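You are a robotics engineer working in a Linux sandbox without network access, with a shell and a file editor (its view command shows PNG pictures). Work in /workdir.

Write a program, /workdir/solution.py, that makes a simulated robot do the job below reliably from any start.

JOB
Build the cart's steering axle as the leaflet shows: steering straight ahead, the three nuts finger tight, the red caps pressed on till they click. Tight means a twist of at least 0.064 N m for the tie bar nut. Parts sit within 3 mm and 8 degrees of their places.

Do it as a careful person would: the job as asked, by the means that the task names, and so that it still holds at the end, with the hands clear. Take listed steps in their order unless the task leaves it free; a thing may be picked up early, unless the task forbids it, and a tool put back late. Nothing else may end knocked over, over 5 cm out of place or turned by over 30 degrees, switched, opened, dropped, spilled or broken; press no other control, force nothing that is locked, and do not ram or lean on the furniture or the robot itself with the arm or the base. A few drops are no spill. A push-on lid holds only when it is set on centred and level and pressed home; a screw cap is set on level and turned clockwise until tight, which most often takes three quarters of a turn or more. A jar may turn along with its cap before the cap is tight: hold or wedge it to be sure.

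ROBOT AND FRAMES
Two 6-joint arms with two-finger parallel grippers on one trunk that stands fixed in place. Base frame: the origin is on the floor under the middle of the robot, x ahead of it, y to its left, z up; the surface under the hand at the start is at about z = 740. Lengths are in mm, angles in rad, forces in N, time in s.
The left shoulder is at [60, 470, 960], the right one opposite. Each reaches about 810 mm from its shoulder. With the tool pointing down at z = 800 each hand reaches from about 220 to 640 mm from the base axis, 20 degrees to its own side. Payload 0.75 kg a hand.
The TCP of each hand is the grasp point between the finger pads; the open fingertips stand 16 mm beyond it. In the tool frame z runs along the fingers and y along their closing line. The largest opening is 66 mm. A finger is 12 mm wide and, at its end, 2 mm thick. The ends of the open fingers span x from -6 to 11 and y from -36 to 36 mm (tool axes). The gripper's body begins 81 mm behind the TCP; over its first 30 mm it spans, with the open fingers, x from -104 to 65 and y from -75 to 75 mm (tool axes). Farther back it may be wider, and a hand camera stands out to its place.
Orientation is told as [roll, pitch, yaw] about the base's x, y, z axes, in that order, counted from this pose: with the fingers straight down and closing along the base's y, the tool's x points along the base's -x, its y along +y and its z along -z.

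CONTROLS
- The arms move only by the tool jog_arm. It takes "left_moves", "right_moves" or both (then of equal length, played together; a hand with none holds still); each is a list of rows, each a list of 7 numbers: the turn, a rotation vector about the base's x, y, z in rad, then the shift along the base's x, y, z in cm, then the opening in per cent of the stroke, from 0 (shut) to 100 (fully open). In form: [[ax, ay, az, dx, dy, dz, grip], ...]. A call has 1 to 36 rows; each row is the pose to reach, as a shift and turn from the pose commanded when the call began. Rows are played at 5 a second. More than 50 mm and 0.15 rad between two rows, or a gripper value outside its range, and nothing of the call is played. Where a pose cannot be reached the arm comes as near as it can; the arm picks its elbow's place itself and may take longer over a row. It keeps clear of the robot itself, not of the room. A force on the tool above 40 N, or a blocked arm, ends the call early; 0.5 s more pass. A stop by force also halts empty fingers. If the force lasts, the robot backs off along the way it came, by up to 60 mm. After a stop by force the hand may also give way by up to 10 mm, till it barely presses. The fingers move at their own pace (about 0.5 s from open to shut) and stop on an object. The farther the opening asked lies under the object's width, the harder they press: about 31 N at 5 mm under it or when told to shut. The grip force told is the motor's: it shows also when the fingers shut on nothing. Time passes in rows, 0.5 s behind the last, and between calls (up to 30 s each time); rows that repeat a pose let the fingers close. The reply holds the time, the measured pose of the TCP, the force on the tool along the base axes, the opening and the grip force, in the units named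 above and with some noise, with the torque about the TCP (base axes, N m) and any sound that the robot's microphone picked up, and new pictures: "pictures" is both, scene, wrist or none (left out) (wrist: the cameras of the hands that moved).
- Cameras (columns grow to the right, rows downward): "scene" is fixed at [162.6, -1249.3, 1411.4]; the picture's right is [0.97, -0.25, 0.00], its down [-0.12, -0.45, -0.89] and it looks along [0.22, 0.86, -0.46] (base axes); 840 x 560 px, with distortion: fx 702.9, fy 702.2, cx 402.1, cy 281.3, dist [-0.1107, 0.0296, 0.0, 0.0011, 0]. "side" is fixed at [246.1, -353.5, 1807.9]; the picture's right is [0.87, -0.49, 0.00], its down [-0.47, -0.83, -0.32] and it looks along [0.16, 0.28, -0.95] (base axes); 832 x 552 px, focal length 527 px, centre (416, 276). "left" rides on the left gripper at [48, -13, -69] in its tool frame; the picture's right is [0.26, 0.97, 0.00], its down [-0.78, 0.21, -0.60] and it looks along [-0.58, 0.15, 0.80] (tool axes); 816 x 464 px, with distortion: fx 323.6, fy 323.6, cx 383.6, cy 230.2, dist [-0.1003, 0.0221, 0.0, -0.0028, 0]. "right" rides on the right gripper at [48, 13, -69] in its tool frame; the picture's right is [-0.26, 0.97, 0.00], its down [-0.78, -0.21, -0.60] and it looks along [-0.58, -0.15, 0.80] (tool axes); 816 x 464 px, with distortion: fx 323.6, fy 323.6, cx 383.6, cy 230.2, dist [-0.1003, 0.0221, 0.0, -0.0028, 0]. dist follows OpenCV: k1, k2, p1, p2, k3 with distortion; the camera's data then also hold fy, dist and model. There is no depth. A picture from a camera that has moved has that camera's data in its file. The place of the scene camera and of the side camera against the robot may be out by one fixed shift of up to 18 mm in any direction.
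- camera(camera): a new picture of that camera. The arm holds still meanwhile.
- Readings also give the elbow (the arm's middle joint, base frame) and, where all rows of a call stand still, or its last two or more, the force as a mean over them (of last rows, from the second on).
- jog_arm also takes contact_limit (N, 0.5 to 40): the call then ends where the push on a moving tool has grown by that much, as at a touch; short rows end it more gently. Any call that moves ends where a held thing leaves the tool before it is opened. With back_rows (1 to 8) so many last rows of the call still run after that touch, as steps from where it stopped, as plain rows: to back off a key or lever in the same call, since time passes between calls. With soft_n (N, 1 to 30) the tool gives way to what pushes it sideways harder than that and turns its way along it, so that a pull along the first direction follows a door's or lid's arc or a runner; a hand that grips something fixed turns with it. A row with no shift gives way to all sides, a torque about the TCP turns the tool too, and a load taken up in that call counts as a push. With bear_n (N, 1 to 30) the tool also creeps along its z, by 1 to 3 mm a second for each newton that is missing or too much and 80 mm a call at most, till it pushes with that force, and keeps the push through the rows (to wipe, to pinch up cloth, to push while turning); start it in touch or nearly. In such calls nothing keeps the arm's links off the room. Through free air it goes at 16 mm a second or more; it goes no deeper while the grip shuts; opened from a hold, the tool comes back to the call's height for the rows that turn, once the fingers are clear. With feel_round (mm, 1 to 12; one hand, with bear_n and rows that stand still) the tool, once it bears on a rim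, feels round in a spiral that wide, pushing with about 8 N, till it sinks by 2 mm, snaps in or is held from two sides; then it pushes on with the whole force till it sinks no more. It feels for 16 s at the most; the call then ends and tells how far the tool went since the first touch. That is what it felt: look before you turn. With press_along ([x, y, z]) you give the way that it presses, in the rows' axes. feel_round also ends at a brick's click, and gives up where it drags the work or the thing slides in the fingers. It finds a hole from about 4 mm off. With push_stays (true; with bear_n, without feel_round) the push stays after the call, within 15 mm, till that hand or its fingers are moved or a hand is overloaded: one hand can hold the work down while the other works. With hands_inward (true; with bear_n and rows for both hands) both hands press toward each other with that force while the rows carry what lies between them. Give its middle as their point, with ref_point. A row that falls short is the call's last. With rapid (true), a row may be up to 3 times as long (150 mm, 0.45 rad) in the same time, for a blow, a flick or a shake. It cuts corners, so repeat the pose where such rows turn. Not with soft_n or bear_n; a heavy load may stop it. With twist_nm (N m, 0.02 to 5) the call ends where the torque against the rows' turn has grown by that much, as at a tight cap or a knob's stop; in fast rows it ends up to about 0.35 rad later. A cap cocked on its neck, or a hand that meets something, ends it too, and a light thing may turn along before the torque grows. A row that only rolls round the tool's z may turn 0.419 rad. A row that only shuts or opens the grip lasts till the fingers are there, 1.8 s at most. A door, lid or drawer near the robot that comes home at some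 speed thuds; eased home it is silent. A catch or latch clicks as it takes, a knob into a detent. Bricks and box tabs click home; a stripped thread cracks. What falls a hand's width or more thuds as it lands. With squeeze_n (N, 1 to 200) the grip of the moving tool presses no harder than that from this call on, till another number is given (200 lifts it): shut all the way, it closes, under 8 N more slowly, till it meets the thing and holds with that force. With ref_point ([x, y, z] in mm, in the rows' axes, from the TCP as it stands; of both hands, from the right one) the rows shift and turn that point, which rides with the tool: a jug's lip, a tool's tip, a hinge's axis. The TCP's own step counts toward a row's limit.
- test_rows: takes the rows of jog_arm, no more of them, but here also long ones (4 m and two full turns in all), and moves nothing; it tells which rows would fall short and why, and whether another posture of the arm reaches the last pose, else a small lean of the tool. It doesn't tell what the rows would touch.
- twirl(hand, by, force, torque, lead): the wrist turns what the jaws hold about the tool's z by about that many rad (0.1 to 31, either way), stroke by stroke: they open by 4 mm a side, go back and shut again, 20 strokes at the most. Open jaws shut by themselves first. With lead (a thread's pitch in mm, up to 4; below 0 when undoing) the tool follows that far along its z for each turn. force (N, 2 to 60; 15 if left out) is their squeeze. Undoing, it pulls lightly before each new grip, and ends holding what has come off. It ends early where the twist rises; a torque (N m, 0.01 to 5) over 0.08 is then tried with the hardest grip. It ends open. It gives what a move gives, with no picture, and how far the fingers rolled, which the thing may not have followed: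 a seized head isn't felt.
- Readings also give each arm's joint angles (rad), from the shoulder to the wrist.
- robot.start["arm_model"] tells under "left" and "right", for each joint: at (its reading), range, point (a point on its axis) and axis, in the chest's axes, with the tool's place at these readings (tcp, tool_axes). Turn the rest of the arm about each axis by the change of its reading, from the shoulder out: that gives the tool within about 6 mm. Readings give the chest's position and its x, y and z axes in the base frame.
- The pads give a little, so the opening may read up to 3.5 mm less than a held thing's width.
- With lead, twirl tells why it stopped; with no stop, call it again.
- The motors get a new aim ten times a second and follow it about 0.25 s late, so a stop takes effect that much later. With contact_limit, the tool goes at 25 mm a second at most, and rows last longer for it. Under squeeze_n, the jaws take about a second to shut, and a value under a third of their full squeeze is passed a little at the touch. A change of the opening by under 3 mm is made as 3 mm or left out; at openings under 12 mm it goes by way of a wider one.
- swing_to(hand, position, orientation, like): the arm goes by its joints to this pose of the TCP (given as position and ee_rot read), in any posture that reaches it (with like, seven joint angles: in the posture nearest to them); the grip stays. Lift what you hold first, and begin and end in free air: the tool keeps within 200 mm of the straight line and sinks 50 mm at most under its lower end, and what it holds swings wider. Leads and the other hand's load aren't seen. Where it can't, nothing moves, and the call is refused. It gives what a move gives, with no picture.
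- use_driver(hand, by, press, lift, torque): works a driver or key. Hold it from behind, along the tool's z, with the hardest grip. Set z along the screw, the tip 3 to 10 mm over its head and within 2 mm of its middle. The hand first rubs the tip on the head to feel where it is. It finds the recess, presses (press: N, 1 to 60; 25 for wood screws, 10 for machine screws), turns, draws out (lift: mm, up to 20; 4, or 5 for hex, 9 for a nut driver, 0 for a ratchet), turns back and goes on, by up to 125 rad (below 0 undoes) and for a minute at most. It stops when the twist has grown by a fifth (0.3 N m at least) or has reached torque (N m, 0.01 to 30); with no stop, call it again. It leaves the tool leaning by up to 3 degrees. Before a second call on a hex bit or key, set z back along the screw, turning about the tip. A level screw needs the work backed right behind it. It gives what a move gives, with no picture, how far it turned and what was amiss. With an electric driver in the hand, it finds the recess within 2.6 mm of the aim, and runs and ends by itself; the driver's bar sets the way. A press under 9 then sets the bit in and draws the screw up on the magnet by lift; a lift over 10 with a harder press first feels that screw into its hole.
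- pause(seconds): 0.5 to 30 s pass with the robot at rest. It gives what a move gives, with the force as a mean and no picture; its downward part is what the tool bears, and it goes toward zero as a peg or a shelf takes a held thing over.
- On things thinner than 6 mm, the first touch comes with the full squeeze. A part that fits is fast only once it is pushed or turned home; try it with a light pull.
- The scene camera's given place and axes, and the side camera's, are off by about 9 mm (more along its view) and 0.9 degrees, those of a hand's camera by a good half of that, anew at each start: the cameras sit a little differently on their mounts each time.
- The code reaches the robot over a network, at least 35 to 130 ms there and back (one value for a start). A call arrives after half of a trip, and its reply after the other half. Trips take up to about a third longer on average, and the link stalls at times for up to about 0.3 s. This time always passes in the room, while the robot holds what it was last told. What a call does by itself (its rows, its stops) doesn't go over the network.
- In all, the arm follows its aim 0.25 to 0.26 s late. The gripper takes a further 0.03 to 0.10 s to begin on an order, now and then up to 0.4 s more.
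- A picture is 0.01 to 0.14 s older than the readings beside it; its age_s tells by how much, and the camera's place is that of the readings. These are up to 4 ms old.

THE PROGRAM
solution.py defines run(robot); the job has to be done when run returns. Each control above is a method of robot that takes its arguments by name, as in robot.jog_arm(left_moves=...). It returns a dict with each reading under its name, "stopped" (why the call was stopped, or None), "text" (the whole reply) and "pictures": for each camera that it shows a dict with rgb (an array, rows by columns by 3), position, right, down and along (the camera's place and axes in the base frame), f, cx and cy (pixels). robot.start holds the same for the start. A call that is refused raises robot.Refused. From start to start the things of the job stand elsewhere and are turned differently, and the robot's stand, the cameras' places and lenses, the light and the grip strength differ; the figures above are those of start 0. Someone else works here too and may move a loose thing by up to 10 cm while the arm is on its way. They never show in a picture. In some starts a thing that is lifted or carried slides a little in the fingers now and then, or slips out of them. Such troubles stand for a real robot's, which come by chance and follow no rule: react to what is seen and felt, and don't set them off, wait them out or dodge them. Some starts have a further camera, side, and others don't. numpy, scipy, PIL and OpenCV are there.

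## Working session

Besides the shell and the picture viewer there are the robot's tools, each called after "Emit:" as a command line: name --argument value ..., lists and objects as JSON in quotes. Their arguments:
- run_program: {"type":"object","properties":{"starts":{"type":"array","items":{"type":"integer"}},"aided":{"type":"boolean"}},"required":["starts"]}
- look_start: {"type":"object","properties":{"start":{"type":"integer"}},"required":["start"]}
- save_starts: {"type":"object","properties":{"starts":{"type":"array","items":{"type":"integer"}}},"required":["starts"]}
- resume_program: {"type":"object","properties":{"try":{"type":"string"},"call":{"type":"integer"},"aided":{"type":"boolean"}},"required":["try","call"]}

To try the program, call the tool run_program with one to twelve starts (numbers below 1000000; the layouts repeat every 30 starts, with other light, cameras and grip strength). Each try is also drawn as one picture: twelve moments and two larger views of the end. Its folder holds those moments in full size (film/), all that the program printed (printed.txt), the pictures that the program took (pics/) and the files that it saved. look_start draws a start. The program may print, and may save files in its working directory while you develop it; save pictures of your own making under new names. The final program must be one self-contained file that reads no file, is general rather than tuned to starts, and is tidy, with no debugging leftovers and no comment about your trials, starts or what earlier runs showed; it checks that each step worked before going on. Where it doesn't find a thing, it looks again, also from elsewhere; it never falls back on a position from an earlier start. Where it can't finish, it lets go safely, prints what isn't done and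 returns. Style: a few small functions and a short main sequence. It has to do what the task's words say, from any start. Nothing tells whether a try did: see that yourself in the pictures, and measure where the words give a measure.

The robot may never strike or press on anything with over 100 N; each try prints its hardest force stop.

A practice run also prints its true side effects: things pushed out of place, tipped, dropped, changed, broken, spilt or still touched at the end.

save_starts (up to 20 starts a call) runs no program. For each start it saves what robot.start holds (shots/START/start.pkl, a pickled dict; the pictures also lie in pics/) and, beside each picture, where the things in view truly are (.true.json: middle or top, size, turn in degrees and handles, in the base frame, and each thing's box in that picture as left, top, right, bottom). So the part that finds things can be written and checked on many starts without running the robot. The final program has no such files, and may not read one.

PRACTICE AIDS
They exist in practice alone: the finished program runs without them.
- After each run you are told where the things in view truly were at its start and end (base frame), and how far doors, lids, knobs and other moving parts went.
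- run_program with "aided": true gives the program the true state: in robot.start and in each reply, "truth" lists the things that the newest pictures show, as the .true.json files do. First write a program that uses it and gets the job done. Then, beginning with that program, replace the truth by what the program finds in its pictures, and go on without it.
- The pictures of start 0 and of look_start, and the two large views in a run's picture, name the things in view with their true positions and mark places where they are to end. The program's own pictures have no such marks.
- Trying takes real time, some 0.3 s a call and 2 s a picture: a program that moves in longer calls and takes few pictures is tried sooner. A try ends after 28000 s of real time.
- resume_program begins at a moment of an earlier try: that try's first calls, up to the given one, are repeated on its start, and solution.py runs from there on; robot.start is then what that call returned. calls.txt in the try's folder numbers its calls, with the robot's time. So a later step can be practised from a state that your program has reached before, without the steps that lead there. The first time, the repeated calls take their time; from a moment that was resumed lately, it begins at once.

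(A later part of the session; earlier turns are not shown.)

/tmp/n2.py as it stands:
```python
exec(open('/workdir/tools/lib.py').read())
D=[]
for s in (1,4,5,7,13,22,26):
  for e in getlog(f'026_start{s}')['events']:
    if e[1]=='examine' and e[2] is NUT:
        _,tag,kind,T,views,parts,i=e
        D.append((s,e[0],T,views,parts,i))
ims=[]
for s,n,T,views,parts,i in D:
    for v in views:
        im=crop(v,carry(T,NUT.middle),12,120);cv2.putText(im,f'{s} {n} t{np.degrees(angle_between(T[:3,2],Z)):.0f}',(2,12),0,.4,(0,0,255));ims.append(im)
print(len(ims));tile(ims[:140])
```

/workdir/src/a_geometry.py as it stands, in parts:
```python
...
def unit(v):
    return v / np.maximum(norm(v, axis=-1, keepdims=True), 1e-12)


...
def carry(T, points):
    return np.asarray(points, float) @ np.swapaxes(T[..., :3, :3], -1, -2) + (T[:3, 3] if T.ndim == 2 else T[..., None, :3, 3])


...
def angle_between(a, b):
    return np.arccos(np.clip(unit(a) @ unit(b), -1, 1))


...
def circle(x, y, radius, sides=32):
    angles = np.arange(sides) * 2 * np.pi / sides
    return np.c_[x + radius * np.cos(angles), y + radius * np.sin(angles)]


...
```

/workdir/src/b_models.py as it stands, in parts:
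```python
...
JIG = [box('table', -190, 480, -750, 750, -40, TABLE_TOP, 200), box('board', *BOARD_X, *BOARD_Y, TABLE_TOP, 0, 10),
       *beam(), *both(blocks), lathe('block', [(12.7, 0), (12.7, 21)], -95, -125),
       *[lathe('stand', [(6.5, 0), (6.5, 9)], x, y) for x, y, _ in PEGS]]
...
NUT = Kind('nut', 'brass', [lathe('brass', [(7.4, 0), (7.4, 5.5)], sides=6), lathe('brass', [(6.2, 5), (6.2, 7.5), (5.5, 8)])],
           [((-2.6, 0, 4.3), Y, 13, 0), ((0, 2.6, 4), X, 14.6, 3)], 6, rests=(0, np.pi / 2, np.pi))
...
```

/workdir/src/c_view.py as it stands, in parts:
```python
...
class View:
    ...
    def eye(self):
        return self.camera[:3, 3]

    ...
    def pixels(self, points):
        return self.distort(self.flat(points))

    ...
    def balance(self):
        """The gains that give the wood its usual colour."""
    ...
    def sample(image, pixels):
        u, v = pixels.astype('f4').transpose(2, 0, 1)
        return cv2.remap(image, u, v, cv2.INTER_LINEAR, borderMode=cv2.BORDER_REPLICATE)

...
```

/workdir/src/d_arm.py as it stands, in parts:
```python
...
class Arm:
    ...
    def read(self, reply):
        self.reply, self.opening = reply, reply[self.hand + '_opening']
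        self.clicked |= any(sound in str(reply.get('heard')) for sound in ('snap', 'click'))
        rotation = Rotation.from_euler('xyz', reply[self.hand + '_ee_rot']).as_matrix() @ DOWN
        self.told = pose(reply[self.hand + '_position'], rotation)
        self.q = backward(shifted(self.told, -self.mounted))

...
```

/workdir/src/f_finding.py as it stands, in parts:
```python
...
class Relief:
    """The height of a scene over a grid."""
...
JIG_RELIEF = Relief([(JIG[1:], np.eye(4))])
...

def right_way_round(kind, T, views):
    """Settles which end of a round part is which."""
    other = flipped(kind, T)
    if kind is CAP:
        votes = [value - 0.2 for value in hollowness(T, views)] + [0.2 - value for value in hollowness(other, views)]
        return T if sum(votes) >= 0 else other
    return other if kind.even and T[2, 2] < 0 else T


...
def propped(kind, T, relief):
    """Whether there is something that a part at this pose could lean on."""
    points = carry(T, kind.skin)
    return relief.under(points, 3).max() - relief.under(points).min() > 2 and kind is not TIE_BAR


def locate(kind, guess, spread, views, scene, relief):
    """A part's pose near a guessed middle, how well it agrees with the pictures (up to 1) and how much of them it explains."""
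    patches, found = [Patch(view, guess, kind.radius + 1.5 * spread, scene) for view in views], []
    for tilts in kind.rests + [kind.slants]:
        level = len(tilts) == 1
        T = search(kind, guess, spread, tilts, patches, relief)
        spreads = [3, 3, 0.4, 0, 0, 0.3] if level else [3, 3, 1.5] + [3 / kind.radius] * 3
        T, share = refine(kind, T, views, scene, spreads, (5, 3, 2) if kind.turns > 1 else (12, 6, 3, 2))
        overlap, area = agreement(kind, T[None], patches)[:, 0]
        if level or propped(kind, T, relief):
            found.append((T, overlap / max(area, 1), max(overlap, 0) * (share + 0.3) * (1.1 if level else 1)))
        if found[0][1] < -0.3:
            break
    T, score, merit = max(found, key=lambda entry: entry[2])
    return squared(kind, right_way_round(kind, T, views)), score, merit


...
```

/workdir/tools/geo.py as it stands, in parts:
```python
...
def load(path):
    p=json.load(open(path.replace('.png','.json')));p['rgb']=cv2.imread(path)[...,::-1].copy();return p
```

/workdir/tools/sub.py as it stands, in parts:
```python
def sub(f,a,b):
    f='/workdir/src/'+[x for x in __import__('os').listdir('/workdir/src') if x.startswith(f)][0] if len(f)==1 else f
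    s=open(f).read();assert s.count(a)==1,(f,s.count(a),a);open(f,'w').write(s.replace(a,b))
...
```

```bash
cd /workdir; cat src/j_*.py src/k_*.py
```

```text
# ---------------------------------------------------------------- caps, nuts and steering

PITCH, SIXTH, ROLL, TWIST = 1.25, np.pi / 3, 2.62, 0.13
NUT_START, NUT_HOME, NUT_ROOM = 27.3, 20.0, 30.0
NUT_POINT = np.array([2.5, 0, PAD[2]])


def press_home(bench, cap):
    """Presses a cap with the shut fingertips, ever harder, till it clicks."""
    plan = plan_touch(bench, carry(cap.pose, Z * CAP.height))
    arm, tool = plan.arm, plan.tool
    tips = FINGERTIPS @ tool[:3, :3].T
    touching = pose(carry(cap.pose, Z * CAP.height) - np.average(tips, 0, np.exp(-2 * tips[:, 2])), tool[:3, :3])
    for forces in ((14, 22, 29), (29, 30)):
        arm.width = 0
        travel(bench, arm, shifted(touching, Z * 20), picture=True)
        seen = shifted(touching, bench.track(arm.look(), bench.beam))
        arm.slide(shifted(seen, Z * 5))
        arm.trim(shifted(seen, Z * 4), tolerance=1.5)
        for force in forces:
            if not arm.clicked:
                arm.bear(force)
                say('bear', force, gap(seen, arm.tool()) * [1, 1, 1, 57, 57, 57], arm.reply[arm.hand + '_force'], arm.clicked)  # dev
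        arm.rise(50, touch=True)
        arm.anchor()
        if arm.clicked:
            return
    check_seat(bench, arm, cap, cap.seat)
    raise Trouble('a red cap does not click')


def fit_cap(bench, seat):
    cap = fit(bench, CAP, seat)
    if not cap.fast and not any(arm.clicked for arm in bench.arms):
        press_home(bench, cap)
    cap.fast = True
    for arm in bench.arms:
        arm.clicked = False


def bites(arm):
    """Turns a nut that is held on its stud. Tells whether a light pull shows that the thread has taken."""
    if arm.q[5] > 0.6:
        arm.roll(-arm.q[5])
    arm.roll(ROLL - arm.q[5], -Z)
    low = arm.tool()
    for height in (10, 15):
        arm.slide(shifted(low, Z * height), touch=True)
        say('pull', height, gap(low, arm.tool())[:3], arm.reply[arm.hand + '_force'], arm.opening)  # dev
        risen = arm.tool()[2, 3] - low[2, 3]
        if risen < height - 4 and arm.push < -4:
            return arm.slide(low, touch=True)
        if risen > 7.5:
            break
    return False


def start_nut(bench, plan, seat):
    arm, nut = plan.arm, plan.arm.load
    next(goal for goal, _ in offers(bench, plan, seat, 6) if bites(arm))
    let_go(arm, NUT_ROOM - PLAY, HOVER)
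    check_seat(bench, arm, nut, seat)


def take_nut(bench, arm, nut, tool, higher):
    """Rolls the open hand back by whole flats of the nut, and shuts it on the nut, clear of the washer. Tells whether it has it."""
    start = arm.q[5] - (arm.q[5] + ROLL + 0.2) // SIXTH * SIXTH
    arm.roll(start - arm.q[5], pictures='wrist')
    link, height = nut.seat.host, max(nut.seat.place[2] + 2, NUT_HOME + 4.5) + higher
    shift = bench.track(arm.look(), link, 0.45)
    goal = pose(carry(link.pose, (LEVER, 0, height)) + shift, tool[:3, :3] @ turn(Z * (start - arm.joints(tool)[5])))
    arm.slide(goal @ pose(-NUT_POINT))
    arm.trim(goal, pose(NUT_POINT), 1.5, 6)
    arm.grip(0)
    say('nut taken', gap(goal, arm.tool() @ pose(NUT_POINT)) * [1, 1, 1, 57, 57, 57], 'opening', arm.opening, 'height', round(nut.seat.place[2] - NUT_HOME, 1))  # dev
    return on_nut(arm)


def on_nut(arm):
    return 11 < arm.opening < 15.5


def stroke(arm, nut, angle, proof):
    """Turns the held nut on, and draws its stud toward the steering angle meanwhile. Tells whether the twist stopped it."""
    start, height, link = arm.q[5], nut.seat.place[2], nut.seat.host
    by, step = (1.8, 0.08) if proof else (ROLL - start, 0.4 if height > NUT_HOME + 1.6 else 0.16)
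    draw = link.pose[:3, 1] * np.clip(LEVER * (angle - yaw_of(link.pose)), -4, 4) * (not proof)
    orbit = arm.tool()[:3, :3] @ (turn(Z * by) @ NUT_POINT - NUT_POINT)
    free = arm.roll(by, draw - orbit - Z * by * PITCH / (2 * np.pi), step, twist_nm=TWIST)
    nut.seat.place = (LEVER, 0, max(height - (arm.q[5] - start) * PITCH / (2 * np.pi), NUT_HOME))
    say('stroke', proof, round(arm.q[5] - start, 2), free, arm.opening, arm.reply[arm.hand + '_force'], arm.reply[arm.hand + '_torque'], nut_truth(arm))  # dev
    return not free and on_nut(arm)


def tighten(bench, nut, angle):
    """Runs a nut down by strokes of the wrist, till the twist stops a stroke and then a slow one with a new grip."""
    plan = plan_touch(bench, carry(nut.seat.host.pose, (LEVER, 0, NUT_HOME)))
    arm, tool = plan.arm, plan.tool
    arm.width, stopped, higher, misses = NUT_ROOM, False, 0.0, 0
    say('tighten', arm.hand, 'lean', round(np.degrees(angle_between(tool[:3, 2], -Z))), 'bend', arm.joints(tool)[2].round(2))  # dev
    travel(bench, arm, shifted(tool, Z * 25))
    for _ in range(22):
        if take_nut(bench, arm, nut, tool, higher):
            proof, misses = stopped, 0
            stopped = stroke(arm, nut, angle, proof)
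            nut.fast = bool(proof and stopped and nut.seat.place[2] < NUT_HOME + 2.5)
        else:
            higher, misses = np.clip(higher + (1.5 if arm.opening > 13 else -1.5), -3, 4.5), misses + 1
        arm.grip(NUT_ROOM)
        arm.rise(HOVER if nut.fast else 12, picture=nut.fast)
        if nut.fast:
            bench.track(arm.look(), nut.seat.host, 0.3)
            return
        if misses > 3:
            look_at(bench, arm, nut.middle, 150, floor=20)
            check_seat(bench, arm, nut, nut.seat)
            raise Trouble('the fingers do not find the nut')
    raise Trouble('the nut does not get tight')


def fit_nut(bench, seat):
    nut = fit_on_stud(bench, NUT, seat, start_nut)
    if not nut.fast:
        mark(bench, 'tighten')  # dev
        tighten(bench, nut, handy_angle(bench, seat.host))


def fit_on_stud(bench, kind, seat, method=slide_on):
    """Swings a link to where its stud is handy, and fits a part on that."""
    recover(bench, seat)
    angle, link = handy_angle(bench, seat.host), bench.of(YOKE)[0] if bench.tied else seat.host
    if abs(angle - yaw_of(seat.host.pose)) > 0.15 and not bench.occupant(kind, seat):
        stands_at(bench, link, angle, 0.1)
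    return fit(bench, kind, seat, method)


def steer(bench, plan, link, angle, tolerance):
    """Swings a link to an angle by its handle, watching it, as the arm may give way before the link does."""
    arm, aim, way = feasible(plan, link).arm, yaw_of(link.pose), np.sign(angle - yaw_of(link.pose))
    take_hold(bench, link, plan)
    own, arm.load = inverse(arm.held), None
    for _ in range(30):
        left = way * (angle - yaw_of(link.pose))
        if left < tolerance / 2 or not arm.holds(plan.width) or abs(aim - yaw_of(link.pose)) > 0.5:
            break
        step = way * np.clip(left - 0.03 * (left > 0.1), 0.015, 0.3)
        aim += step
        bench.swing(link, yaw_of(link.pose) + step)
        arm.follow([arm.joints(pose(link.pose[:3, 3] + turn(Z * aim) @ own[:3, 3], link.pose[:3, :3] @ own[:3, :3]))], picture=True, touch=True)
        bench.track(arm.look(), link, 0.3)
        say('steer', round(np.degrees(aim), 1), arm.reply[arm.hand + '_force'], arm.opening)  # dev
    let_go(arm, plan.width + 5, HOVER)


def stands_at(bench, link, angle, tolerance):
    """Looks whether a link stands at an angle, and steers it there if it does not."""
    place = carry(link.pose, (40, 0, 0))
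    bench.track(look_at(bench, bench.nearest_arm(place), place, 170, floor=20), link, 0.45)
    stands = abs(yaw_of(link.pose) - angle) < tolerance
    for _ in range(0 if stands else 3):
        steer(bench, *plan_swing(bench, link, angle), tolerance)
        if abs(yaw_of(link.pose) - angle) < 0.2:
            break
    return stands


def set_steering(bench, angle, tolerance):
    """Sets the steering to an angle, till all three links are seen to stand so."""
    mark(bench, 'set_steering')  # dev
    for slack in np.linspace(1, 1.8, 6):
        if all([stands_at(bench, bench.of(kind)[0], angle, tolerance * slack) for kind in (YOKE, RIGHT_KNUCKLE, LEFT_KNUCKLE)]):
            return
    raise Stuck('the steering does not stay where it is set')


# ---------------------------------------------------------------- the leaflet's steps

def insist(bench, step, *arguments):
    """Repeats a step till it goes through without trouble, each time in other ways than those that failed."""
    for attempt in range(8):
        for arm in bench.arms:
            arm.aims, arm.shunned = [], arm.shunned + arm.aims if attempt else []
        try:
            return step(bench, *arguments)
        except Trouble as trouble:
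            reason = str(trouble)
            print(f'Trying again, as {reason}.')
    raise Stuck(reason)


def survey(bench):
    for arm in bench.arms:
        insist(bench, calibrate, arm)
    bench.find_leaflet()
    bench.take_stock(bench.views, bench.missing())
    event('survey', bench.views)  # dev
    bench.views = []
    for kind in bench.missing():
        seek(bench, kind)


def fit_collars(bench):
    for y in PINS:
        insist(bench, fit, COLLAR, Seat(bench.beam, (0, y, BEAM_TOP), 50))


def fit_links(bench):
    def clear_pin(bench):
        recover(bench)
        if DRAWBAR_PIN in bench.missing():
            seek(bench, DRAWBAR_PIN)
        move_aside(bench, bench.of(DRAWBAR_PIN)[0])
    insist(bench, clear_pin)
    for kind, y in ((YOKE, PINS[1]), (RIGHT_KNUCKLE, PINS[0]), (LEFT_KNUCKLE, PINS[2])):
        insist(bench, fit, kind, Seat(bench.beam, (0, y, BEAM_TOP + 8), 42))


def fit_caps(bench):
    for y in PINS:
        insist(bench, fit_cap, Seat(bench.beam, (0, y, BEAM_TOP + 40), 10))


def fit_spacers(bench):
    for link in links(bench):
        insist(bench, fit_on_stud, SPACER, Seat(link, (LEVER, 0, PLATE), STUD_TOP - PLATE))


def fit_tie_bar(bench):
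    def attempt(bench):
        recover(bench, seat)
        if not bench.occupant(TIE_BAR, seat):
            set_steering(bench, handy_angle(bench, seat.host), 0.012)
        fit(bench, TIE_BAR, seat)
    seat = Seat(bench.of(YOKE)[0], (LEVER, 0, 14), STUD_TOP - 14)
    insist(bench, attempt)


def fit_washers(bench):
    for link in links(bench):
        insist(bench, fit_on_stud, WASHER, Seat(link, (LEVER, 0, 18), STUD_TOP - 18, 4))


def fit_nuts(bench):
    for link in links(bench)[::-1]:
        insist(bench, fit_nut, Seat(link, (LEVER, 0, NUT_START), STUD_TOP - NUT_START))


def fit_drawbar_pin(bench):
    insist(bench, set_steering, 0, 0.05)
    insist(bench, fit, DRAWBAR_PIN, Seat(bench.of(YOKE)[0], (-78, 0, PLATE - 30), 30))


def set_straight(bench):
    insist(bench, set_steering, 0, 0.018)


STEPS = [(survey, 'finding the parts'), (fit_collars, 'the thrust collars'), (fit_links, 'the yoke and the knuckles'),
         (fit_caps, 'the red caps'), (fit_spacers, 'the spacers'), (fit_tie_bar, 'the tie bar'), (fit_washers, 'the washers'),
         (fit_nuts, 'the nuts'), (fit_drawbar_pin, 'the drawbar pin'), (set_straight, 'steering straight ahead')]


def withdraw(bench):
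    """Lays down what the hands hold and takes them clear."""
    with contextlib.suppress(Trouble):
        recover(bench)
    for arm in bench.arms:
        with contextlib.suppress(Trouble):
            park(bench, arm)


def run(robot):
    bench = Bench([Arm(robot, 'right'), Arm(robot, 'left')]) if not STATE else resumed(robot)  # dev
    bench = Bench([Arm(robot, 'right'), Arm(robot, 'left')])  # final
    for rank, (step, _) in enumerate(STEPS):
        if rank < getattr(bench, 'rank', 0): continue  # dev
        bench.rank = rank  # dev
        try:
            step(bench)
        except (Stuck, robot.Refused) as reason:
            print(f'Stopped, as {reason}. Not done: {", ".join(words for _, words in STEPS[rank:])}.')
            break
    else:
        print('The steering axle is built.')
    withdraw(bench)
    mark(bench, 'end')  # dev
```

```bash
cd /workdir; cat /tmp/n4.py; echo ------; cat /tmp/n5.py; echo -----; cat tools/lib.py; echo ----; cat tools/build.py; ls runs
```

```text
exec(open('/tmp/n2.py').read().split('ims=[]')[0])
DOWNS={(1,714),(1,822)}|{(4,n) for n in (775,790,807,919,921,923,925,928,930,933,949,952)}
LYING={(1,n) for n in (700,702,836,838,940,942)}|{(4,n) for n in(820,822,965,967)}|{(7,719),(7,919),(22,682)}
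H=[]
for s,n,T,views,parts,i in D:
    scene=[(JIG,np.eye(4))]+[(p.kind.solids,p.pose) for j,p in enumerate(parts) if j!=i];relief=Relief(scene[1:],JIG_RELIEF)
    guess=carry(T,NUT.middle);spread=6+NUT.radius/6
    patches=[Patch(v,guess,NUT.radius+1.5*spread,scene) for v in views];hyp=[]
    for tilts in NUT.rests:
        T2=search(NUT,guess,spread,tilts,patches,relief);T2,share=refine(NUT,T2,views,scene,[3,3,.4,0,0,.3],(5,3,2));o,a=agreement(NUT,T2[None],patches)[:,0]
        hyp.append((T2,o,a,share))
    H.append((s,n,2 if (s,n) in DOWNS else 1 if (s,n) in LYING else 0,hyp))
pickle.dump(H,open('/tmp/nuth.pkl','wb'))
------
exec(open('/tmp/n2.py').read().split('ims=[]')[0])
H=pickle.load(open('/tmp/nuth.pkl','rb'))
OFF=np.mgrid[-1.5:1.6:.3,-1.5:1.6:.3,0:1].reshape(3,-1).T
def feats(T,v):
    "T: frame whose origin is the face centre, z pointing into the part"
    c=unit(T[:3,3]-v.eye)@T[:3,2]
    if c<.45: return None
    P=np.array([np.c_[circle(0,0,r,24),np.zeros(24)] for r in (2.9,4.3,5.6)])[:,None]+OFF[:,None]
    ch=(v.sample(v.rgb,v.pixels(carry(T,P.reshape(3*len(OFF),24,3))))*v.balance()).reshape(3,len(OFF),24,3)
    r,g,b=np.moveaxis(ch,-1,0)
    green=(g+3)/(r+3);ring=(green[1]-(green[0]+green[2])/2).mean(1).max()
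    ring2=np.median(green[1]-np.maximum(green[0],green[2]),1).max()
    L=np.log(r+10);hole=np.percentile(L[1:].max(0)-L[:2].min(0),25,axis=1).max()
    dark=(L[2]-L[1]).mean(1).max()
    return '%3d %3d %3d'%(100*ring,100*ring2,100*dark)+'(%d)'%(10*c)
for (s,n,T,views,parts,i),(_,_,lab,hyp) in zip(D,H):
    out=[]
    for k,(T2,o,a,share) in enumerate(hyp):
        out.append('%s%3.0f/%.2f'%('*' if k==lab else ' ',o/len(views),share))
    T2=hyp[0][0];top=[feats(flipped(NUT,T2),v) for v in views]
    print('%2d %3d'%(s,n),'ULD'[lab],' '.join(out),'|',' | '.join(str(t) for t in top))
-----
import glob,pickle,sys,time,os
for _f in sorted(glob.glob('/workdir/src/*.py')): exec(compile(open(_f).read(),_f,'exec'))
np.set_printoptions(precision=2,suppress=True,linewidth=200)
def draw(v,Es,s=1,gamma=.6):
    im=cv2.resize((255*(v.rgb[...,::-1]/255.)**gamma).astype('uint8'),None,fx=s,fy=s,interpolation=cv2.INTER_CUBIC)
    for (own,n,pl,f),T in Es:
      for a,b,k in zip(v.pixels(carry(T,own)),v.distort(pl),f):
        a=tuple(((a+.5)*s-.5).round().astype(int))
        if k: cv2.line(im,a,tuple(((b+.5)*s-.5).round().astype(int)),(0,0,255))
        cv2.circle(im,a,0 if s<3 else 1,(0,255,0) if k else (255,0,255),-1)
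    return im[::-1,::-1].copy()
def tile(ims,path='/workdir/v/a.png',width=1700):
    rows=[[]]
    for i in ims:
        if rows[-1] and sum(a.shape[1] for a in rows[-1])+i.shape[1]>width: rows.append([])
        rows[-1].append(i)
    W=max(sum(i.shape[1] for i in r) for r in rows);out=[]
    for r in rows:
        H=max(i.shape[0] for i in r);a=np.hstack([np.pad(i,((0,H-len(i)),(0,0),(0,0))) for i in r]);out.append(np.pad(a,((0,2),(0,W-a.shape[1]),(0,0))))
    cv2.imwrite(path,np.vstack(out))
def dataset(run,hand,tags=('view',)):
    d=pickle.load(open(f'/workdir/runs/{run}/log.pkl','rb'))
    class R: start={**d['log'][0],'arm_model':d['model']}
    arm=Arm(R,hand);V=[]
    for e in d['log']:
        if e['hand']==hand and e['tag'] in tags and 'img' in e:
            arm.read({**e,'pictures':{hand:{**e['cam'],'rgb':cv2.imread(f'/workdir/runs/{run}/'+e['img'])[...,::-1]}}});V.append(arm.look())
    return arm,V
RUNS=['006_start0','007_start13','007_start22','007_start34','007_start47']
import json
def truth(n):
    th={}
    for f in sorted(glob.glob(f'/workdir/shots/{n%30}/pics/*.true.json')):
        for t in json.load(open(f))['things']: th[t['name'],tuple(t['centre'])]=t
    o=np.array([t['centre'] for t in th.values() if t['name']=='steering tie bar'][0])-[151,0,16]
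    return [{**t,'p':np.array(t['centre'])-o} for t in th.values()]
def calibrated(run):
    E=pickle.load(open('/workdir/v/errs.pkl','rb'));out=[]
    for hand in('left','right'):
        arm,V=dataset(run,hand);arm.errors=E[run,hand]
        for v in V: arm.place_view(v)
        out+=V
    return out
def sees(v,p,m=15): return bool(v.inside(v.pixels(p),m)) and np.isinf(cast(v.eye,unit(p+np.array([[0,0,0],[12,0,0],[-12,0,0],[0,12,0],[0,-12,0]])-v.eye),v.fingers)[0]).all()
def crop(v,p,r=20,n=120):
    u=v.pixels(p);k=r*323/carry(inverse(v.camera),p)[2]/n*2
    M=np.array([[-k,0,u[0]+k*n/2],[0,-k,u[1]+k*n/2]])
    return cv2.warpAffine((v.rgb*v.balance()).clip(0,255).astype('uint8')[...,::-1],M,(n,n),flags=cv2.INTER_CUBIC|cv2.WARP_INVERSE_MAP)
def sweep(V,P,n=12,q=50):
    mid=P.reshape(-1,3).mean(0);st=[]
    for v in sorted(V,key=lambda v:norm(v.eye-mid)):
        u=v.pixels(P);ok=v.inside(u)&(norm(v.flat(P),axis=-1)<1.8)
        if ok.mean()<.15: continue
        s=P[::4,::4];free=np.isinf(cast(v.eye,unit(s.reshape(-1,3)-v.eye),v.fingers)[0]).reshape(s.shape[:2])
        ok&=cv2.resize(cv2.erode(free.astype('uint8'),np.ones((3,3))),P.shape[1::-1],interpolation=0)>0
        if ok.mean()<.15: continue
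        st.append(np.where(ok[...,None],v.sample(v.rgb,u)*v.balance(),np.nan).astype('f4'))
        if len(st)>=n: break
    st=np.sort(np.array(st),0);k=(np.isfinite(st).sum(0,keepdims=True)-1).clip(0)*q//100
    return np.nan_to_num(np.take_along_axis(st,k,0)[0]).clip(0,255).astype('uint8')[...,::-1].copy()
def top(V,x0,x1,y0,y1,z,s,T=np.eye(4),tick=20,gamma=1,**k):
    A,B=np.meshgrid(np.arange(x1,x0,-1/s),np.arange(y1,y0,-1/s),indexing='ij')
    im=(255*(sweep(V,carry(T,np.stack([A,B,0*A+z],-1)),**k)/255.)**gamma).astype('uint8')
    for x in range(-(-x0//tick)*tick,x1,tick): cv2.line(im,(0,int((x1-x)*s)),(8,int((x1-x)*s)),(0,255,0));cv2.putText(im,str(x),(9,int((x1-x)*s)+4),0,.35,(255,0,0))
    for y in range(-(-y0//tick)*tick,y1,tick): cv2.line(im,(int((y1-y)*s),0),(int((y1-y)*s),8),(0,255,0));cv2.putText(im,str(y),(int((y1-y)*s)-10,18),0,.35,(255,0,0))
    return im
def overlay(v,kind,T,scene,r=None,n=240,reach=2.5):
    p=carry(T,kind.middle);u=v.pixels(p);k=(r or kind.radius*1.4)*323/carry(inverse(v.camera),p)[2]/n*2
    M=np.array([[-k,0,u[0]+k*n/2],[0,-k,u[1]+k*n/2]])
    im=cv2.warpAffine((255*((v.rgb*v.balance()).clip(0,255)/255)**.7).astype('uint8')[...,::-1],M,(n,n),flags=cv2.INTER_CUBIC|cv2.WARP_INVERSE_MAP)
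    own,nn,pl,f=v.edges(kind.solids,T,scene+[(kind.solids,T)],reach);to=lambda a:tuple(((M[:,2]-a)/k).round().astype(int))
    for a,b,g in zip(v.pixels(carry(T,own)),v.distort(pl),f):
        if g: cv2.line(im,to(a),to(b),(0,0,255))
        cv2.circle(im,to(a),1,(0,255,0) if g else (255,0,255),-1)
    return im
exec(open('/workdir/tools/hooks.py').read().replace('CALL0','0'))
def folder(r): return sorted(glob.glob(f'/workdir/runs/{r}*'),key=lambda p:(len(p),p))[0]
def getlog(r):
    f=folder(r);L=loads(open(f+'/log.pkl','rb').read(),None,f);L['events']=[loads(e,None,f) for e in L['events']];return L
def getstate(r,n=None):
    f=folder(r);return loads(open(f+f'/state_{n:04d}.pkl' if n else sorted(glob.glob(f+'/state_*'))[0],'rb').read(),None,f)
def surveyed(r): return [e[2] for e in getlog(r)['events'] if e[1]=='survey'][0]
_PF={}
def picfile(f,call,hand):
    if f not in _PF:
        L=loads(open(f+'/log.pkl','rb').read(),None,f);cs=[c[0] for c in L['calls'] if c[1]=='camera' or 'pictures' in c[2]]
        fs=[p for p in sorted(glob.glob(f+'/pics/*.png'),key=lambda p:int(os.path.basename(p).split('_')[0])) if 'left' in p or 'right' in p]
        _PF[f]=dict(zip(cs[::-1],fs[::-1]))
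    return _PF[f].get(call,f+f'/pics/000_{hand}.png')
def joints_log(r,hand,a,b):
    L=getlog(r);arm=[x for x in getstate(r).arms if x.hand==hand][0];out=[]
    for n,name,k,o in L['calls']:
        arm.read(o);out.append((n,k,arm.q.copy(),arm.tool(),o))
    return arm,[x for x in out if a<=x[0]<=b]
def commands_log(r,hand):
    arm,J=joints_log(r,hand,0,1e9);cmd=forward([a for a in getstate(r).arms if a.hand==hand][0].command);out=[]
    for n,k,q,T,o in J:
        if hand+'_moves' in k:
            C=backward(np.array([pose(cmd[:3,3]+np.array(r[3:6])*10,turn(r[:3])@cmd[:3,:3]) for r in k[hand+'_moves']]));cmd=forward(C[-1])
            if o['stopped']: cmd=forward(q)
            out.append((n,C,q,T,o))
    return arm,out
----
"""usage: build.py [limit_s] [extra.py] [state_file] | build.py final"""
import sys,glob,re,base64,zlib
src=''.join(open(f).read() for f in sorted(glob.glob('/workdir/src/*.py')))
a=sys.argv[1:]
if a[:1]==['final']:
    src='\n'.join(l.replace('  # final','') for l in src.split('\n') if not l.rstrip().endswith('# dev'))
else:
    src='\n'.join(l for l in src.split('\n') if not l.rstrip().endswith('# final'))
    for f in a[1:]:
        if f.endswith('.py'): src+='\n'+open(f).read()
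    st=[f for f in a if f.endswith('.pkl')]
    call=int(re.search(r'state_(\d+)',st[0]).group(1)) if st else 0
    src+=open('/workdir/tools/hooks.py').read().replace('CALL0',str(call))
    src+='STATE = %r\n'%(base64.b64encode(zlib.compress(open(st[0],'rb').read())) if st else None)
    src+=open('/workdir/tools/watchdog.txt').read().replace('LIMIT_S',a[0])
    print('resume at',call)
compile(src,'solution.py','exec');open('/workdir/solution.py','w').write(src)
003_start0
004_start0
005_start0
005_start13
005_start22
006_start0
007_start13
007_start22
007_start34
007_start47
008_start0
008_start15
008_start23
008_start24
008_start4
008_start7
009_start0
010_start0
011_start0
012_start0
013_start0
014_start0
015_start0
016_start0
017_start0
018_start0
019_start0
020_start0
021_start0
022_start0
023_start0
024_start0
024_start11
024_start13
024_start15
024_start23
024_start24
024_start4
024_start7
025_start0
026_start1
026_start13
026_start16
026_start22
026_start26
026_start3
026_start4
026_start5
026_start7
026_start9
```

```bash
cd /workdir; cat /tmp/n2.py; echo; time timeout 500 python3 /tmp/n5.py
```

```text
exec(open('/workdir/tools/lib.py').read())
D=[]
for s in (1,4,5,7,13,22,26):
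  for e in getlog(f'026_start{s}')['events']:
    if e[1]=='examine' and e[2] is NUT:
        _,tag,kind,T,views,parts,i=e
        D.append((s,e[0],T,views,parts,i))
ims=[]
for s,n,T,views,parts,i in D:
    for v in views:
        im=crop(v,carry(T,NUT.middle),12,120);cv2.putText(im,f'{s} {n} t{np.degrees(angle_between(T[:3,2],Z)):.0f}',(2,12),0,.4,(0,0,255));ims.append(im)
print(len(ims));tile(ims[:140])

 1 641 U *413/0.61  344/0.36  392/0.49 |  17  15  71(9) |  11   7  91(8)
 1 653 U *436/0.87  423/0.45  444/0.82 |  18  14  81(8)
 1 655 U *416/0.72  331/0.39  382/0.47 |  12   8  48(9) |  15   1  99(9)
 1 667 U *407/0.82  381/0.44  420/0.83 |  19  17  81(9)
 1 669 U *371/0.75  310/0.30  341/0.50 |  14  12  46(9) |  11   9  58(9)
 1 681 U *388/0.72  337/0.48  397/0.72 |   9   6 117(9)
 1 685 U *447/0.44  363/0.34  427/0.39 |  16   8 167(9) |  31  25 103(7)
 1 700 L  327/0.52 *401/0.57  311/0.47 |   2   0  10(9)
 1 702 L  324/0.33 *339/0.54  302/0.33 |   2   0  19(9) |   1   0   0(9)
 1 714 D  475/0.62  476/0.50 *487/0.77 |  12   2  74(7)
 1 718 U *432/0.57  337/0.33  426/0.50 |  20  17 103(9) |  30  21 105(7)
 1 822 D  423/0.51  386/0.36 *441/0.63 |   2   0  31(9) |   9   1  64(7)
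 1 836 L  311/0.50 *358/0.42  306/0.42 |   1   0   1(9)
 1 838 L  312/0.37 *384/0.45  297/0.29 |   1   0  28(9) |   2  -1   0(9)
 1 841 U *438/0.48  325/0.28  421/0.27 |  17  16  67(8) |  28  23 108(7)
 1 855 U *449/0.61  423/0.37  449/0.64 |  14   3 123(8)
 1 858 U *446/0.63  365/0.35  438/0.55 |  15   8 115(8) |  19  10  99(9)
 1 940 L  310/0.35 *404/0.50  305/0.27 |   1   0   9(9) |   5   0  13(9)
 1 942 L  270/0.33 *373/0.57  247/0.29 |   2   0  30(9) |   1   0   1(9)
 1 957 U *327/0.85  276/0.49  329/0.83 |  11   9  35(9)
 1 960 U *395/0.71  306/0.25  371/0.29 |  18  15  66(9) |  20  14  94(7)
 4 662 U *444/0.54  381/0.35  421/0.49 |  17  14  77(9) |   8   1 101(8)
 4 673 U *455/0.85  422/0.49  456/0.71 |  18  10  83(8)
 4 676 U *401/0.65  307/0.34  375/0.43 |  17  15  63(9) |  17  11  83(9)
 4 775 D  417/0.40  406/0.36 *432/0.59 |   5   1  17(9) |   8   0  74(7)
 4 790 D  409/0.39  383/0.40 *415/0.62 |   5   0  17(9) |   7   0  58(7)
 4 807 D  235/0.33  259/0.31 *228/0.36 |   3   1  49(9) |   7   2   9(9)
 4 820 L  504/0.48 *521/0.60  510/0.46 |   2   0  15(5)
 4 822 L  273/0.25 *307/0.36  276/0.23 |   0  -1  10(9) |   1  -1   6(9)
 4 834 U *479/0.71  459/0.44  475/0.54 |  32  17 104(7)
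 4 836 U *423/0.77  329/0.33  410/0.41 |  17  13  75(9) |  15  10  69(9)
 4 919 D  172/0.33  209/0.40 *179/0.42 |   6   2   9(9) |  11   0  39(9)
 4 921 D  357/0.34  338/0.43 *380/0.63 |   5   0  15(9) |   7   0  19(9)
 4 923 D  414/0.42  392/0.38 *427/0.58 |   5   0  20(9) |   8   0  55(7)
 4 925 D  405/0.43  382/0.47 *422/0.76 |   8   0  33(9) |   9   1  13(9)
 4 928 D  453/0.39  424/0.23 *461/0.60 |   5   1  27(9) |   7   0  51(7)
 4 930 D  436/0.40  419/0.50 *460/0.84 |   5   1  20(9) |   9   1  17(8)
 4 933 D  480/0.41  422/0.34 *491/0.66 |   7   0  29(8) |   8   0  56(8)
 4 949 D  247/0.22  263/0.22 *208/0.39 |   7   2  12(9)
 4 952 D  292/0.37  293/0.36 *283/0.50 |   2   0  29(9) |   7   2   9(9)
 4 965 L  488/0.62 *503/0.51  495/0.57 |   1   0  20(7)
 4 967 L  351/0.38 *423/0.58  332/0.39 |   1   0   8(9) |   0  -1   2(9)
 4 979 U *470/0.60  435/0.39  474/0.42 |  30  24  85(6)
 4 981 U *377/0.57  294/0.25  323/0.54 |  18  16  57(9) |  16  11  89(9)
 5 513 U *391/0.82  327/0.32  359/0.49 |  16  13  58(9) |  13  11  68(9)
 5 524 U *430/0.80  394/0.50  447/0.81 |   9   5  92(9)
 5 526 U *404/0.67  358/0.39  395/0.39 |  18  16  51(9) |  11   9  86(9)
 5 537 U *454/0.83  437/0.50  458/0.86 |   9   3  99(9)
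 5 539 U *412/0.73  306/0.30  371/0.46 |  14   9  60(9) |  17  14  72(8)
 5 550 U *442/0.73  434/0.59  460/0.73 |  14   5  77(8)
 5 553 U *421/0.57  298/0.26  383/0.50 |  13  11  95(9) |  34  22 111(7)
 5 650 U *413/0.74  298/0.27  379/0.42 |  12   7  74(9) |  34  22 101(7)
 5 663 U *426/0.51  397/0.50  435/0.53 |  19   5 102(9)
 5 666 U *433/0.71  356/0.37  409/0.43 |  11   7  56(9) |  11   6  77(9)
 5 757 U *425/0.69  310/0.28  387/0.49 |   8   2  89(9) |  26  15  95(7)
 5 770 U *419/0.74  400/0.47  431/0.76 |  13   6  98(9)
 5 772 U *370/0.65  338/0.37  367/0.72 |  19  17  85(8) |  10   8  46(9)
 5 787 U *366/0.83  217/0.32  337/0.48 |  18  16  67(9) |  22  18  76(8)
 5 798 U *461/0.75  439/0.63  459/0.54 |  23  16  92(8)
 5 801 U *426/0.79  353/0.35  418/0.60 |  15  11  71(9) |  14   8  72(9)
 7 705 U *430/0.52  370/0.41  422/0.60 |  12  10  59(9) |  11   6 110(8)
 7 719 L  478/0.45 *503/0.55  477/0.53 |   0  -1  32(5)
 7 721 U *420/0.68  345/0.37  409/0.50 |  14  11  43(9) |   9   1 100(8)
 7 732 U *434/0.85  413/0.51  439/0.74 |  16  10  63(8)
 7 735 U *419/0.56  303/0.24  370/0.38 |  23  22  56(9) |  19  16  97(9)
 7 831 U *405/0.61  350/0.34  412/0.44 |  14   9  60(8) |  11   6  78(9)
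 7 919 L  348/0.28 *352/0.39  324/0.36 |   4   0  35(9) |   1  -1   3(9)
 7 932 U *491/0.60  465/0.34  486/0.40 |  37  27 100(6)
 7 935 U *413/0.77  337/0.37  412/0.59 |  18  12  52(9) |  15  11  60(9)
13 672 U *391/0.64  313/0.25  336/0.51 |  15  12  68(8) |   9   7  58(9)
13 684 U *386/0.70  341/0.50  394/0.75 |   5   1  95(9)
13 686 U *371/0.58  312/0.36  321/0.51 |  11   8  44(9) |   8   6  63(9)
13 700 U *347/0.67  301/0.44  351/0.72 |   9   5  51(9)
13 705 U *370/0.55  235/0.25  333/0.32 |  15  12  72(9) |  28  20 113(7)
13 831 U *401/0.70  279/0.29  376/0.46 |  14  13  60(9) |  28  21  86(7)
13 911 U *397/0.58  355/0.30  395/0.51 |  24  17  75(8) |   9   6  39(9)
13 927 U *383/0.74  341/0.40  385/0.75 |   8   4  80(9)
13 930 U *424/0.67  337/0.25  383/0.49 |  10   7  79(9) |  24  15  90(8)
22 559 U *391/0.62  326/0.28  386/0.53 |  14  12  53(9) |   8   6  55(9)
22 570 U *395/0.77  363/0.49  410/0.77 |  14   8  63(9)
22 574 U *437/0.64  347/0.31  425/0.36 |  15  11 126(9) |  29  25  96(7)
22 666 U *391/0.53  368/0.44  419/0.59 |  11   7  64(9) |   8   4  87(9)
22 682 L  216/0.38 *275/0.52  192/0.41 |   2  -1  14(9)
22 685 U *395/0.66  312/0.39  356/0.50 |  14  11  54(9) |  10   7  73(9)
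22 771 U *201/0.27  279/0.36  191/0.27 |   1   0   9(9) |   1   0   3(9)
22 783 U *480/0.65  471/0.45  487/0.45 |  23  18  77(7)
22 785 U *365/0.52  314/0.30  364/0.49 |  13  11  47(9) |  11   7  87(9)
26 598 U *429/0.70  345/0.40  429/0.55 |  16  12  70(9) |  12   8  95(8)
26 609 U *447/0.87  425/0.47  461/0.78 |  16  12  78(8)
26 612 U *397/0.73  319/0.30  389/0.53 |  10   8  60(9) |  10   5  77(9)
26 712 U *395/0.65  331/0.43  372/0.47 |  16  13  58(9) |  12   4 116(9)
26 798 U *408/0.63  345/0.39  388/0.44 |  15  12  55(9) |  19   5 125(9)
real	0m5.836s
user	0m5.925s
sys	0m0.297s
```

```bash
cd /workdir; cat tools/sub.py; cat > /tmp/e1.py <<'EOF'
exec(open('/workdir/tools/sub.py').read())
sub('f','''def right_way_round(kind, T, views):''','''def shows_nylon(T, views):
    """Whether a nut's top face has a ring that is greener than the brass inside and outside of it."""
    offsets, best = np.mgrid[-1.5:1.6:0.3, -1.5:1.6:0.3, 0:1].reshape(3, -1, 1).transpose(1, 2, 0), 0
    rings = np.vstack([np.c_[circle(0, 0, radius, 24), np.full(24, NUT.height)] + offsets for radius in (2.9, 4.3, 5.6)])
    for view in views:
        if unit(view.eye - T[:3, 3]) @ T[:3, 2] > 0.45:
            colours = view.sample(view.rgb, view.pixels(carry(T, rings))) * view.balance() + 3
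            inner, ring, outer = np.split(colours[..., 1] / colours[..., 0], 3)
            best = max(best, np.median(ring - np.maximum(inner, outer), 1).max())
    return best > 0.033


def right_way_round(kind, T, views):''')
sub('f','''        if level or propped(kind, T, relief):
            found.append((T, overlap / max(area, 1), max(overlap, 0) * (share + 0.3) * (1.1 if level else 1)))''','''        merit = max(overlap, 0) * (share + 0.3) * (1.1 if level else 1)
        if kind is NUT and T[2, 2] > 0.7:
            merit *= 2 if shows_nylon(T, views) else 0.5
        if level or propped(kind, T, relief):
            found.append((T, overlap / max(area, 1), merit))''')
EOF
python3 /tmp/e1.py
cat > /tmp/n6.py <<'EOF'
exec(open('/tmp/n2.py').read().split('ims=[]')[0])
H=pickle.load(open('/tmp/nuth.pkl','rb'));bad=0
for (s,n,T,views,parts,i),(_,_,lab,hyp) in zip(D,H):
    if (s,n)==(22,771): lab=1
    scene=[(JIG,np.eye(4))]+[(p.kind.solids,p.pose) for j,p in enumerate(parts) if j!=i];relief=Relief(scene[1:],JIG_RELIEF)
    T2,sc,m=locate(NUT,carry(T,NUT.middle),6+NUT.radius/6,views,scene,relief)
    t=np.degrees(angle_between(T2[:3,2],Z))
    if abs(t-90*lab)>10: print(s,n,'ULD'[lab],len(views),round(t),round(sc,2));bad+=1
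print(bad,len(D))
EOF
time timeout 550 python3 /tmp/n6.py
```

```text
def sub(f,a,b):
    f='/workdir/src/'+[x for x in __import__('os').listdir('/workdir/src') if x.startswith(f)][0] if len(f)==1 else f
    s=open(f).read();assert s.count(a)==1,(f,s.count(a),a);open(f,'w').write(s.replace(a,b))
def cut(f,a,b,new):
    f='/workdir/src/'+[x for x in __import__('os').listdir('/workdir/src') if x.startswith(f)][0] if len(f)==1 else f
    s=open(f).read();assert s.count(a)==1,(f,s.count(a),a);i=s.index(a);j=s.index(b,i+1) if b else len(s);open(f,'w').write(s[:i]+new+s[j:])
1 855 U 1 180 0.85
4 807 D 2 90 0.63
4 919 D 2 90 0.51
4 965 L 1 180 0.92
13 684 U 1 180 0.84
5 92
real	0m49.791s
user	0m59.733s
sys	0m0.673s
```

```bash
cd /workdir; cat tools/hooks.py; cat tools/watchdog.txt; for s in 1 3 4 5 7 9 13 16 22 26; do echo == $s; grep -n "Trying again\|Stopped\|STOP" runs/026_start$s/printed.txt | cut -c1-170; done
```

```text
# ================= development hooks =================
import pickle as _pk, io as _io, base64 as _b64, zlib as _zl, time as _tm, traceback as _tb
np.set_printoptions(precision=2, suppress=True, linewidth=200)
LOG = dict(views=[], calls=[], events=[])
CALLS = [CALL0]
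class Counted:
    def __init__(s, r): s._r = r; s.start = r.start; s.Refused = r.Refused
    def __getattr__(s, n):
        f = getattr(s._r, n)
        def g(**k):
            o = f(**k); CALLS[0] += 1
            LOG['calls'].append((CALLS[0], n, k, {a: b for a, b in o.items() if a not in ('pictures',)}))
            if o.get('stopped') or any('out of reach' in a for a in o): say('CALL', n, o.get('stopped'), [a for a in o if 'out of reach' in a])
            for a in o:
                if not a.startswith(('left_', 'right_', 'left j', 'right j', 'chest', 'time_s', 'stopped', 'text', 'pictures', 'stops so far', 'truth', 'right joints allow', 'left joints allow')): say('KEY', a, o[a])
            return o
        return g
def say(*a): print(f'[{CALLS[0]} {LOG["calls"][-1][3]["time_s"] if LOG["calls"] else 0:.0f}s]', *a, flush=True)
_look0 = Arm.look
def _look(s):
    v = _look0(s); v.call, v.hand = CALLS[0], s.hand; LOG['views'].append(dumps(v)); return v
Arm.look = _look
KINDS = {k.name: k for k in list(globals().values()) if isinstance(k, Kind)}
def _new(name): return object.__new__(globals()[name])
class _P(_pk.Pickler):
    def __init__(s, f, light): super().__init__(f); s.light = light
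    def persistent_id(s, o):
        if o is _new: return ('new',)
        if isinstance(o, Kind): return ('kind', o.name)
        if isinstance(o, Counted): return ('robot',)
        if isinstance(o, View): return ('view', {k: v for k, v in o.__dict__.items() if k not in ('rgb', 'smooth', 'linear', 'fingers')})
    def reducer_override(s, o):
        for c, drop in ((Arm, ('robot', 'reply')), (Part, ()), (Seat, ()), (Bench, ('views',))):
            if isinstance(o, c): return _new, (c.__name__,), {k: v for k, v in o.__dict__.items() if k not in drop}
        return NotImplemented
Part.seat = None
Part.fast = False
def nut_truth(arm): return [(t['name'][-6:], t['centre'], t['yaw'], t['tilt']) for t in arm.reply.get('truth', []) if 'nut' in t['name'] and t['centre'][2] > 790]
Arm.lead = -SAG
Arm.clicked = False
Arm.shunned = ()
Arm.aims = []
def dumps(o):
    f = _io.BytesIO(); _P(f, True).dump(o); return f.getvalue()
def loads(b, robot=None, folder=None):
    class U(_pk.Unpickler):
        def persistent_load(s, p):
            if p[0] == 'kind': return KINDS[p[1]]
            if p[0] == 'robot': return robot
            if p[0] == 'new': return _new
            o = object.__new__(dict(view=View, arm=Arm, part=Part, bench=Bench)[p[0]]); o.__dict__.update(p[1])
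            if p[0] == 'arm':
                o.robot, o.load = robot, None
                if robot: o.read(robot.start)
            if p[0] == 'bench':
                o.views = []; o.beam = Part(BEAM, np.eye(4)); o.lost = np.zeros(3)
                for a, i in zip(o.arms, o.load): a.load = None if i is None else o.parts[i]
            if p[0] == 'view':
                o.signals = {}; o.fingers = [(FINGERS[side], o.tool @ pose(Y * side * o.opening / 2)) for side in FINGERS]
                o.__class__ = LazyView; o.folder = folder
            return o
    o = U(_io.BytesIO(b)).load()
    if isinstance(o, Bench):
        o.views = []
        for a in o.arms:
            a.robot = robot
            if robot: a.read(robot.start)
    return o
class LazyView(View):
    def __getattr__(s, n):
        if n not in ('rgb', 'smooth'): raise AttributeError(n)
        s.rgb = cv2.imread(picfile(s.folder, s.call, s.hand))[..., ::-1].copy(); s.smooth = cv2.GaussianBlur(s.rgb, (0, 0), 0.9)
        return s.__dict__[n]
def mark(bench, name):
    say('MARK', name); open(f'state_{CALLS[0]:04d}.pkl', 'wb').write(dumps(bench))
def event(*a): LOG['events'].append(dumps((CALLS[0], *a)))
def resumed(robot):
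    b = loads(_zl.decompress(_b64.b64decode(STATE)), robot)
    if 'fixup' in globals(): fixup(b)
    return b
_inner_run = run
def run(robot):
    try: _inner_run(Counted(robot))
    except BaseException: _tb.print_exc()
    finally: open('log.pkl', 'wb').write(dumps(LOG))

import threading as _th, os as _os, sys as _sys, time as _time, ctypes as _ct
_plain_run = run
def run(robot, limit=LIMIT_S):
    main = _th.get_ident(); done = _th.Event()
    def dog():
        if not done.wait(limit):
            print('WATCHDOG', flush=True)
            _ct.pythonapi.PyThreadState_SetAsyncExc(_ct.c_ulong(main), _ct.py_object(KeyboardInterrupt))
            if not done.wait(90): _os._exit(3)
    _th.Thread(target=dog, daemon=True).start()
    t = _time.time()
    try: _plain_run(robot)
    finally:
        done.set(); print('real s', round(_time.time() - t), 'cpu s', round(_time.process_time()))
== 1
70:Trying again, as the fingers have missed the thrust collar.
285:Trying again, as the left arm was stopped on its way.
508:Trying again, as the nut has not come to its seat.
581:Trying again, as no hand can take the nut.
== 3
108:Trying again, as the thrust collar does not go on its pin.
165:Trying again, as the thrust collar does not go on its pin.
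222:Trying again, as the thrust collar does not go on its pin.
245:Trying again, as the thrust collar sticks on its pin.
406:Trying again, as the red cap is not where it was seen.
417:Stopped, as no red cap is to be found. Not done: the red caps, the spacers, the tie bar, the washers, the nuts, the drawbar pin, steering straight ahead.
== 4
98:Trying again, as the thrust collar does not go on its pin.
255:Trying again, as the red cap has not come to its seat.
556:Trying again, as the fingers have missed the nut.
564:Trying again, as the fingers have missed the nut.
633:Trying again, as no hand can take the nut.
637:Trying again, as no hand can take the nut.
641:Trying again, as no hand can take the nut.
== 5
33:Trying again, as the fingers have missed the thrust collar.
503:Trying again, as the nut lay under the steering.
510:Trying again, as the fingers have missed the nut.
== 7
142:Trying again, as the fingers have missed the red cap.
468:Trying again, as the washer has turned between the fingers.
== 9
439:Trying again, as the washer is not between the fingers.
442:Trying again, as the washer is not where it was seen.
449:Trying again, as the washer is not where it was seen.
456:Trying again, as the fingers have missed the washer.
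461:Trying again, as the washer is not where it was seen.
474:Trying again, as the washer is not where it was seen.
479:Trying again, as the washer is not where it was seen.
490:Trying again, as the washer is not where it was seen.
491:Stopped, as the washer is not where it was seen. Not done: the washers, the nuts, the drawbar pin, steering straight ahead.
== 13
190:Trying again, as the fingers have missed the red cap.
413:Trying again, as the left arm was stopped on its way.
418:Trying again, as the washer is not where it was seen.
435:Trying again, as the fingers have missed the washer.
== 16
59:Trying again, as the fingers have missed the thrust collar.
342:Trying again, as the tie bar sticks on its pin.
349:Trying again, as the left arm was stopped on its way.
352:Trying again, as the left arm was stopped on its way.
458:Stopped, as the steering does not stay where it is set. Not done: the tie bar, the washers, the nuts, the drawbar pin, steering straight ahead.
== 22
361:Trying again, as the washer has turned between the fingers.
== 26
83:Trying again, as the yoke is not where it was seen.
```

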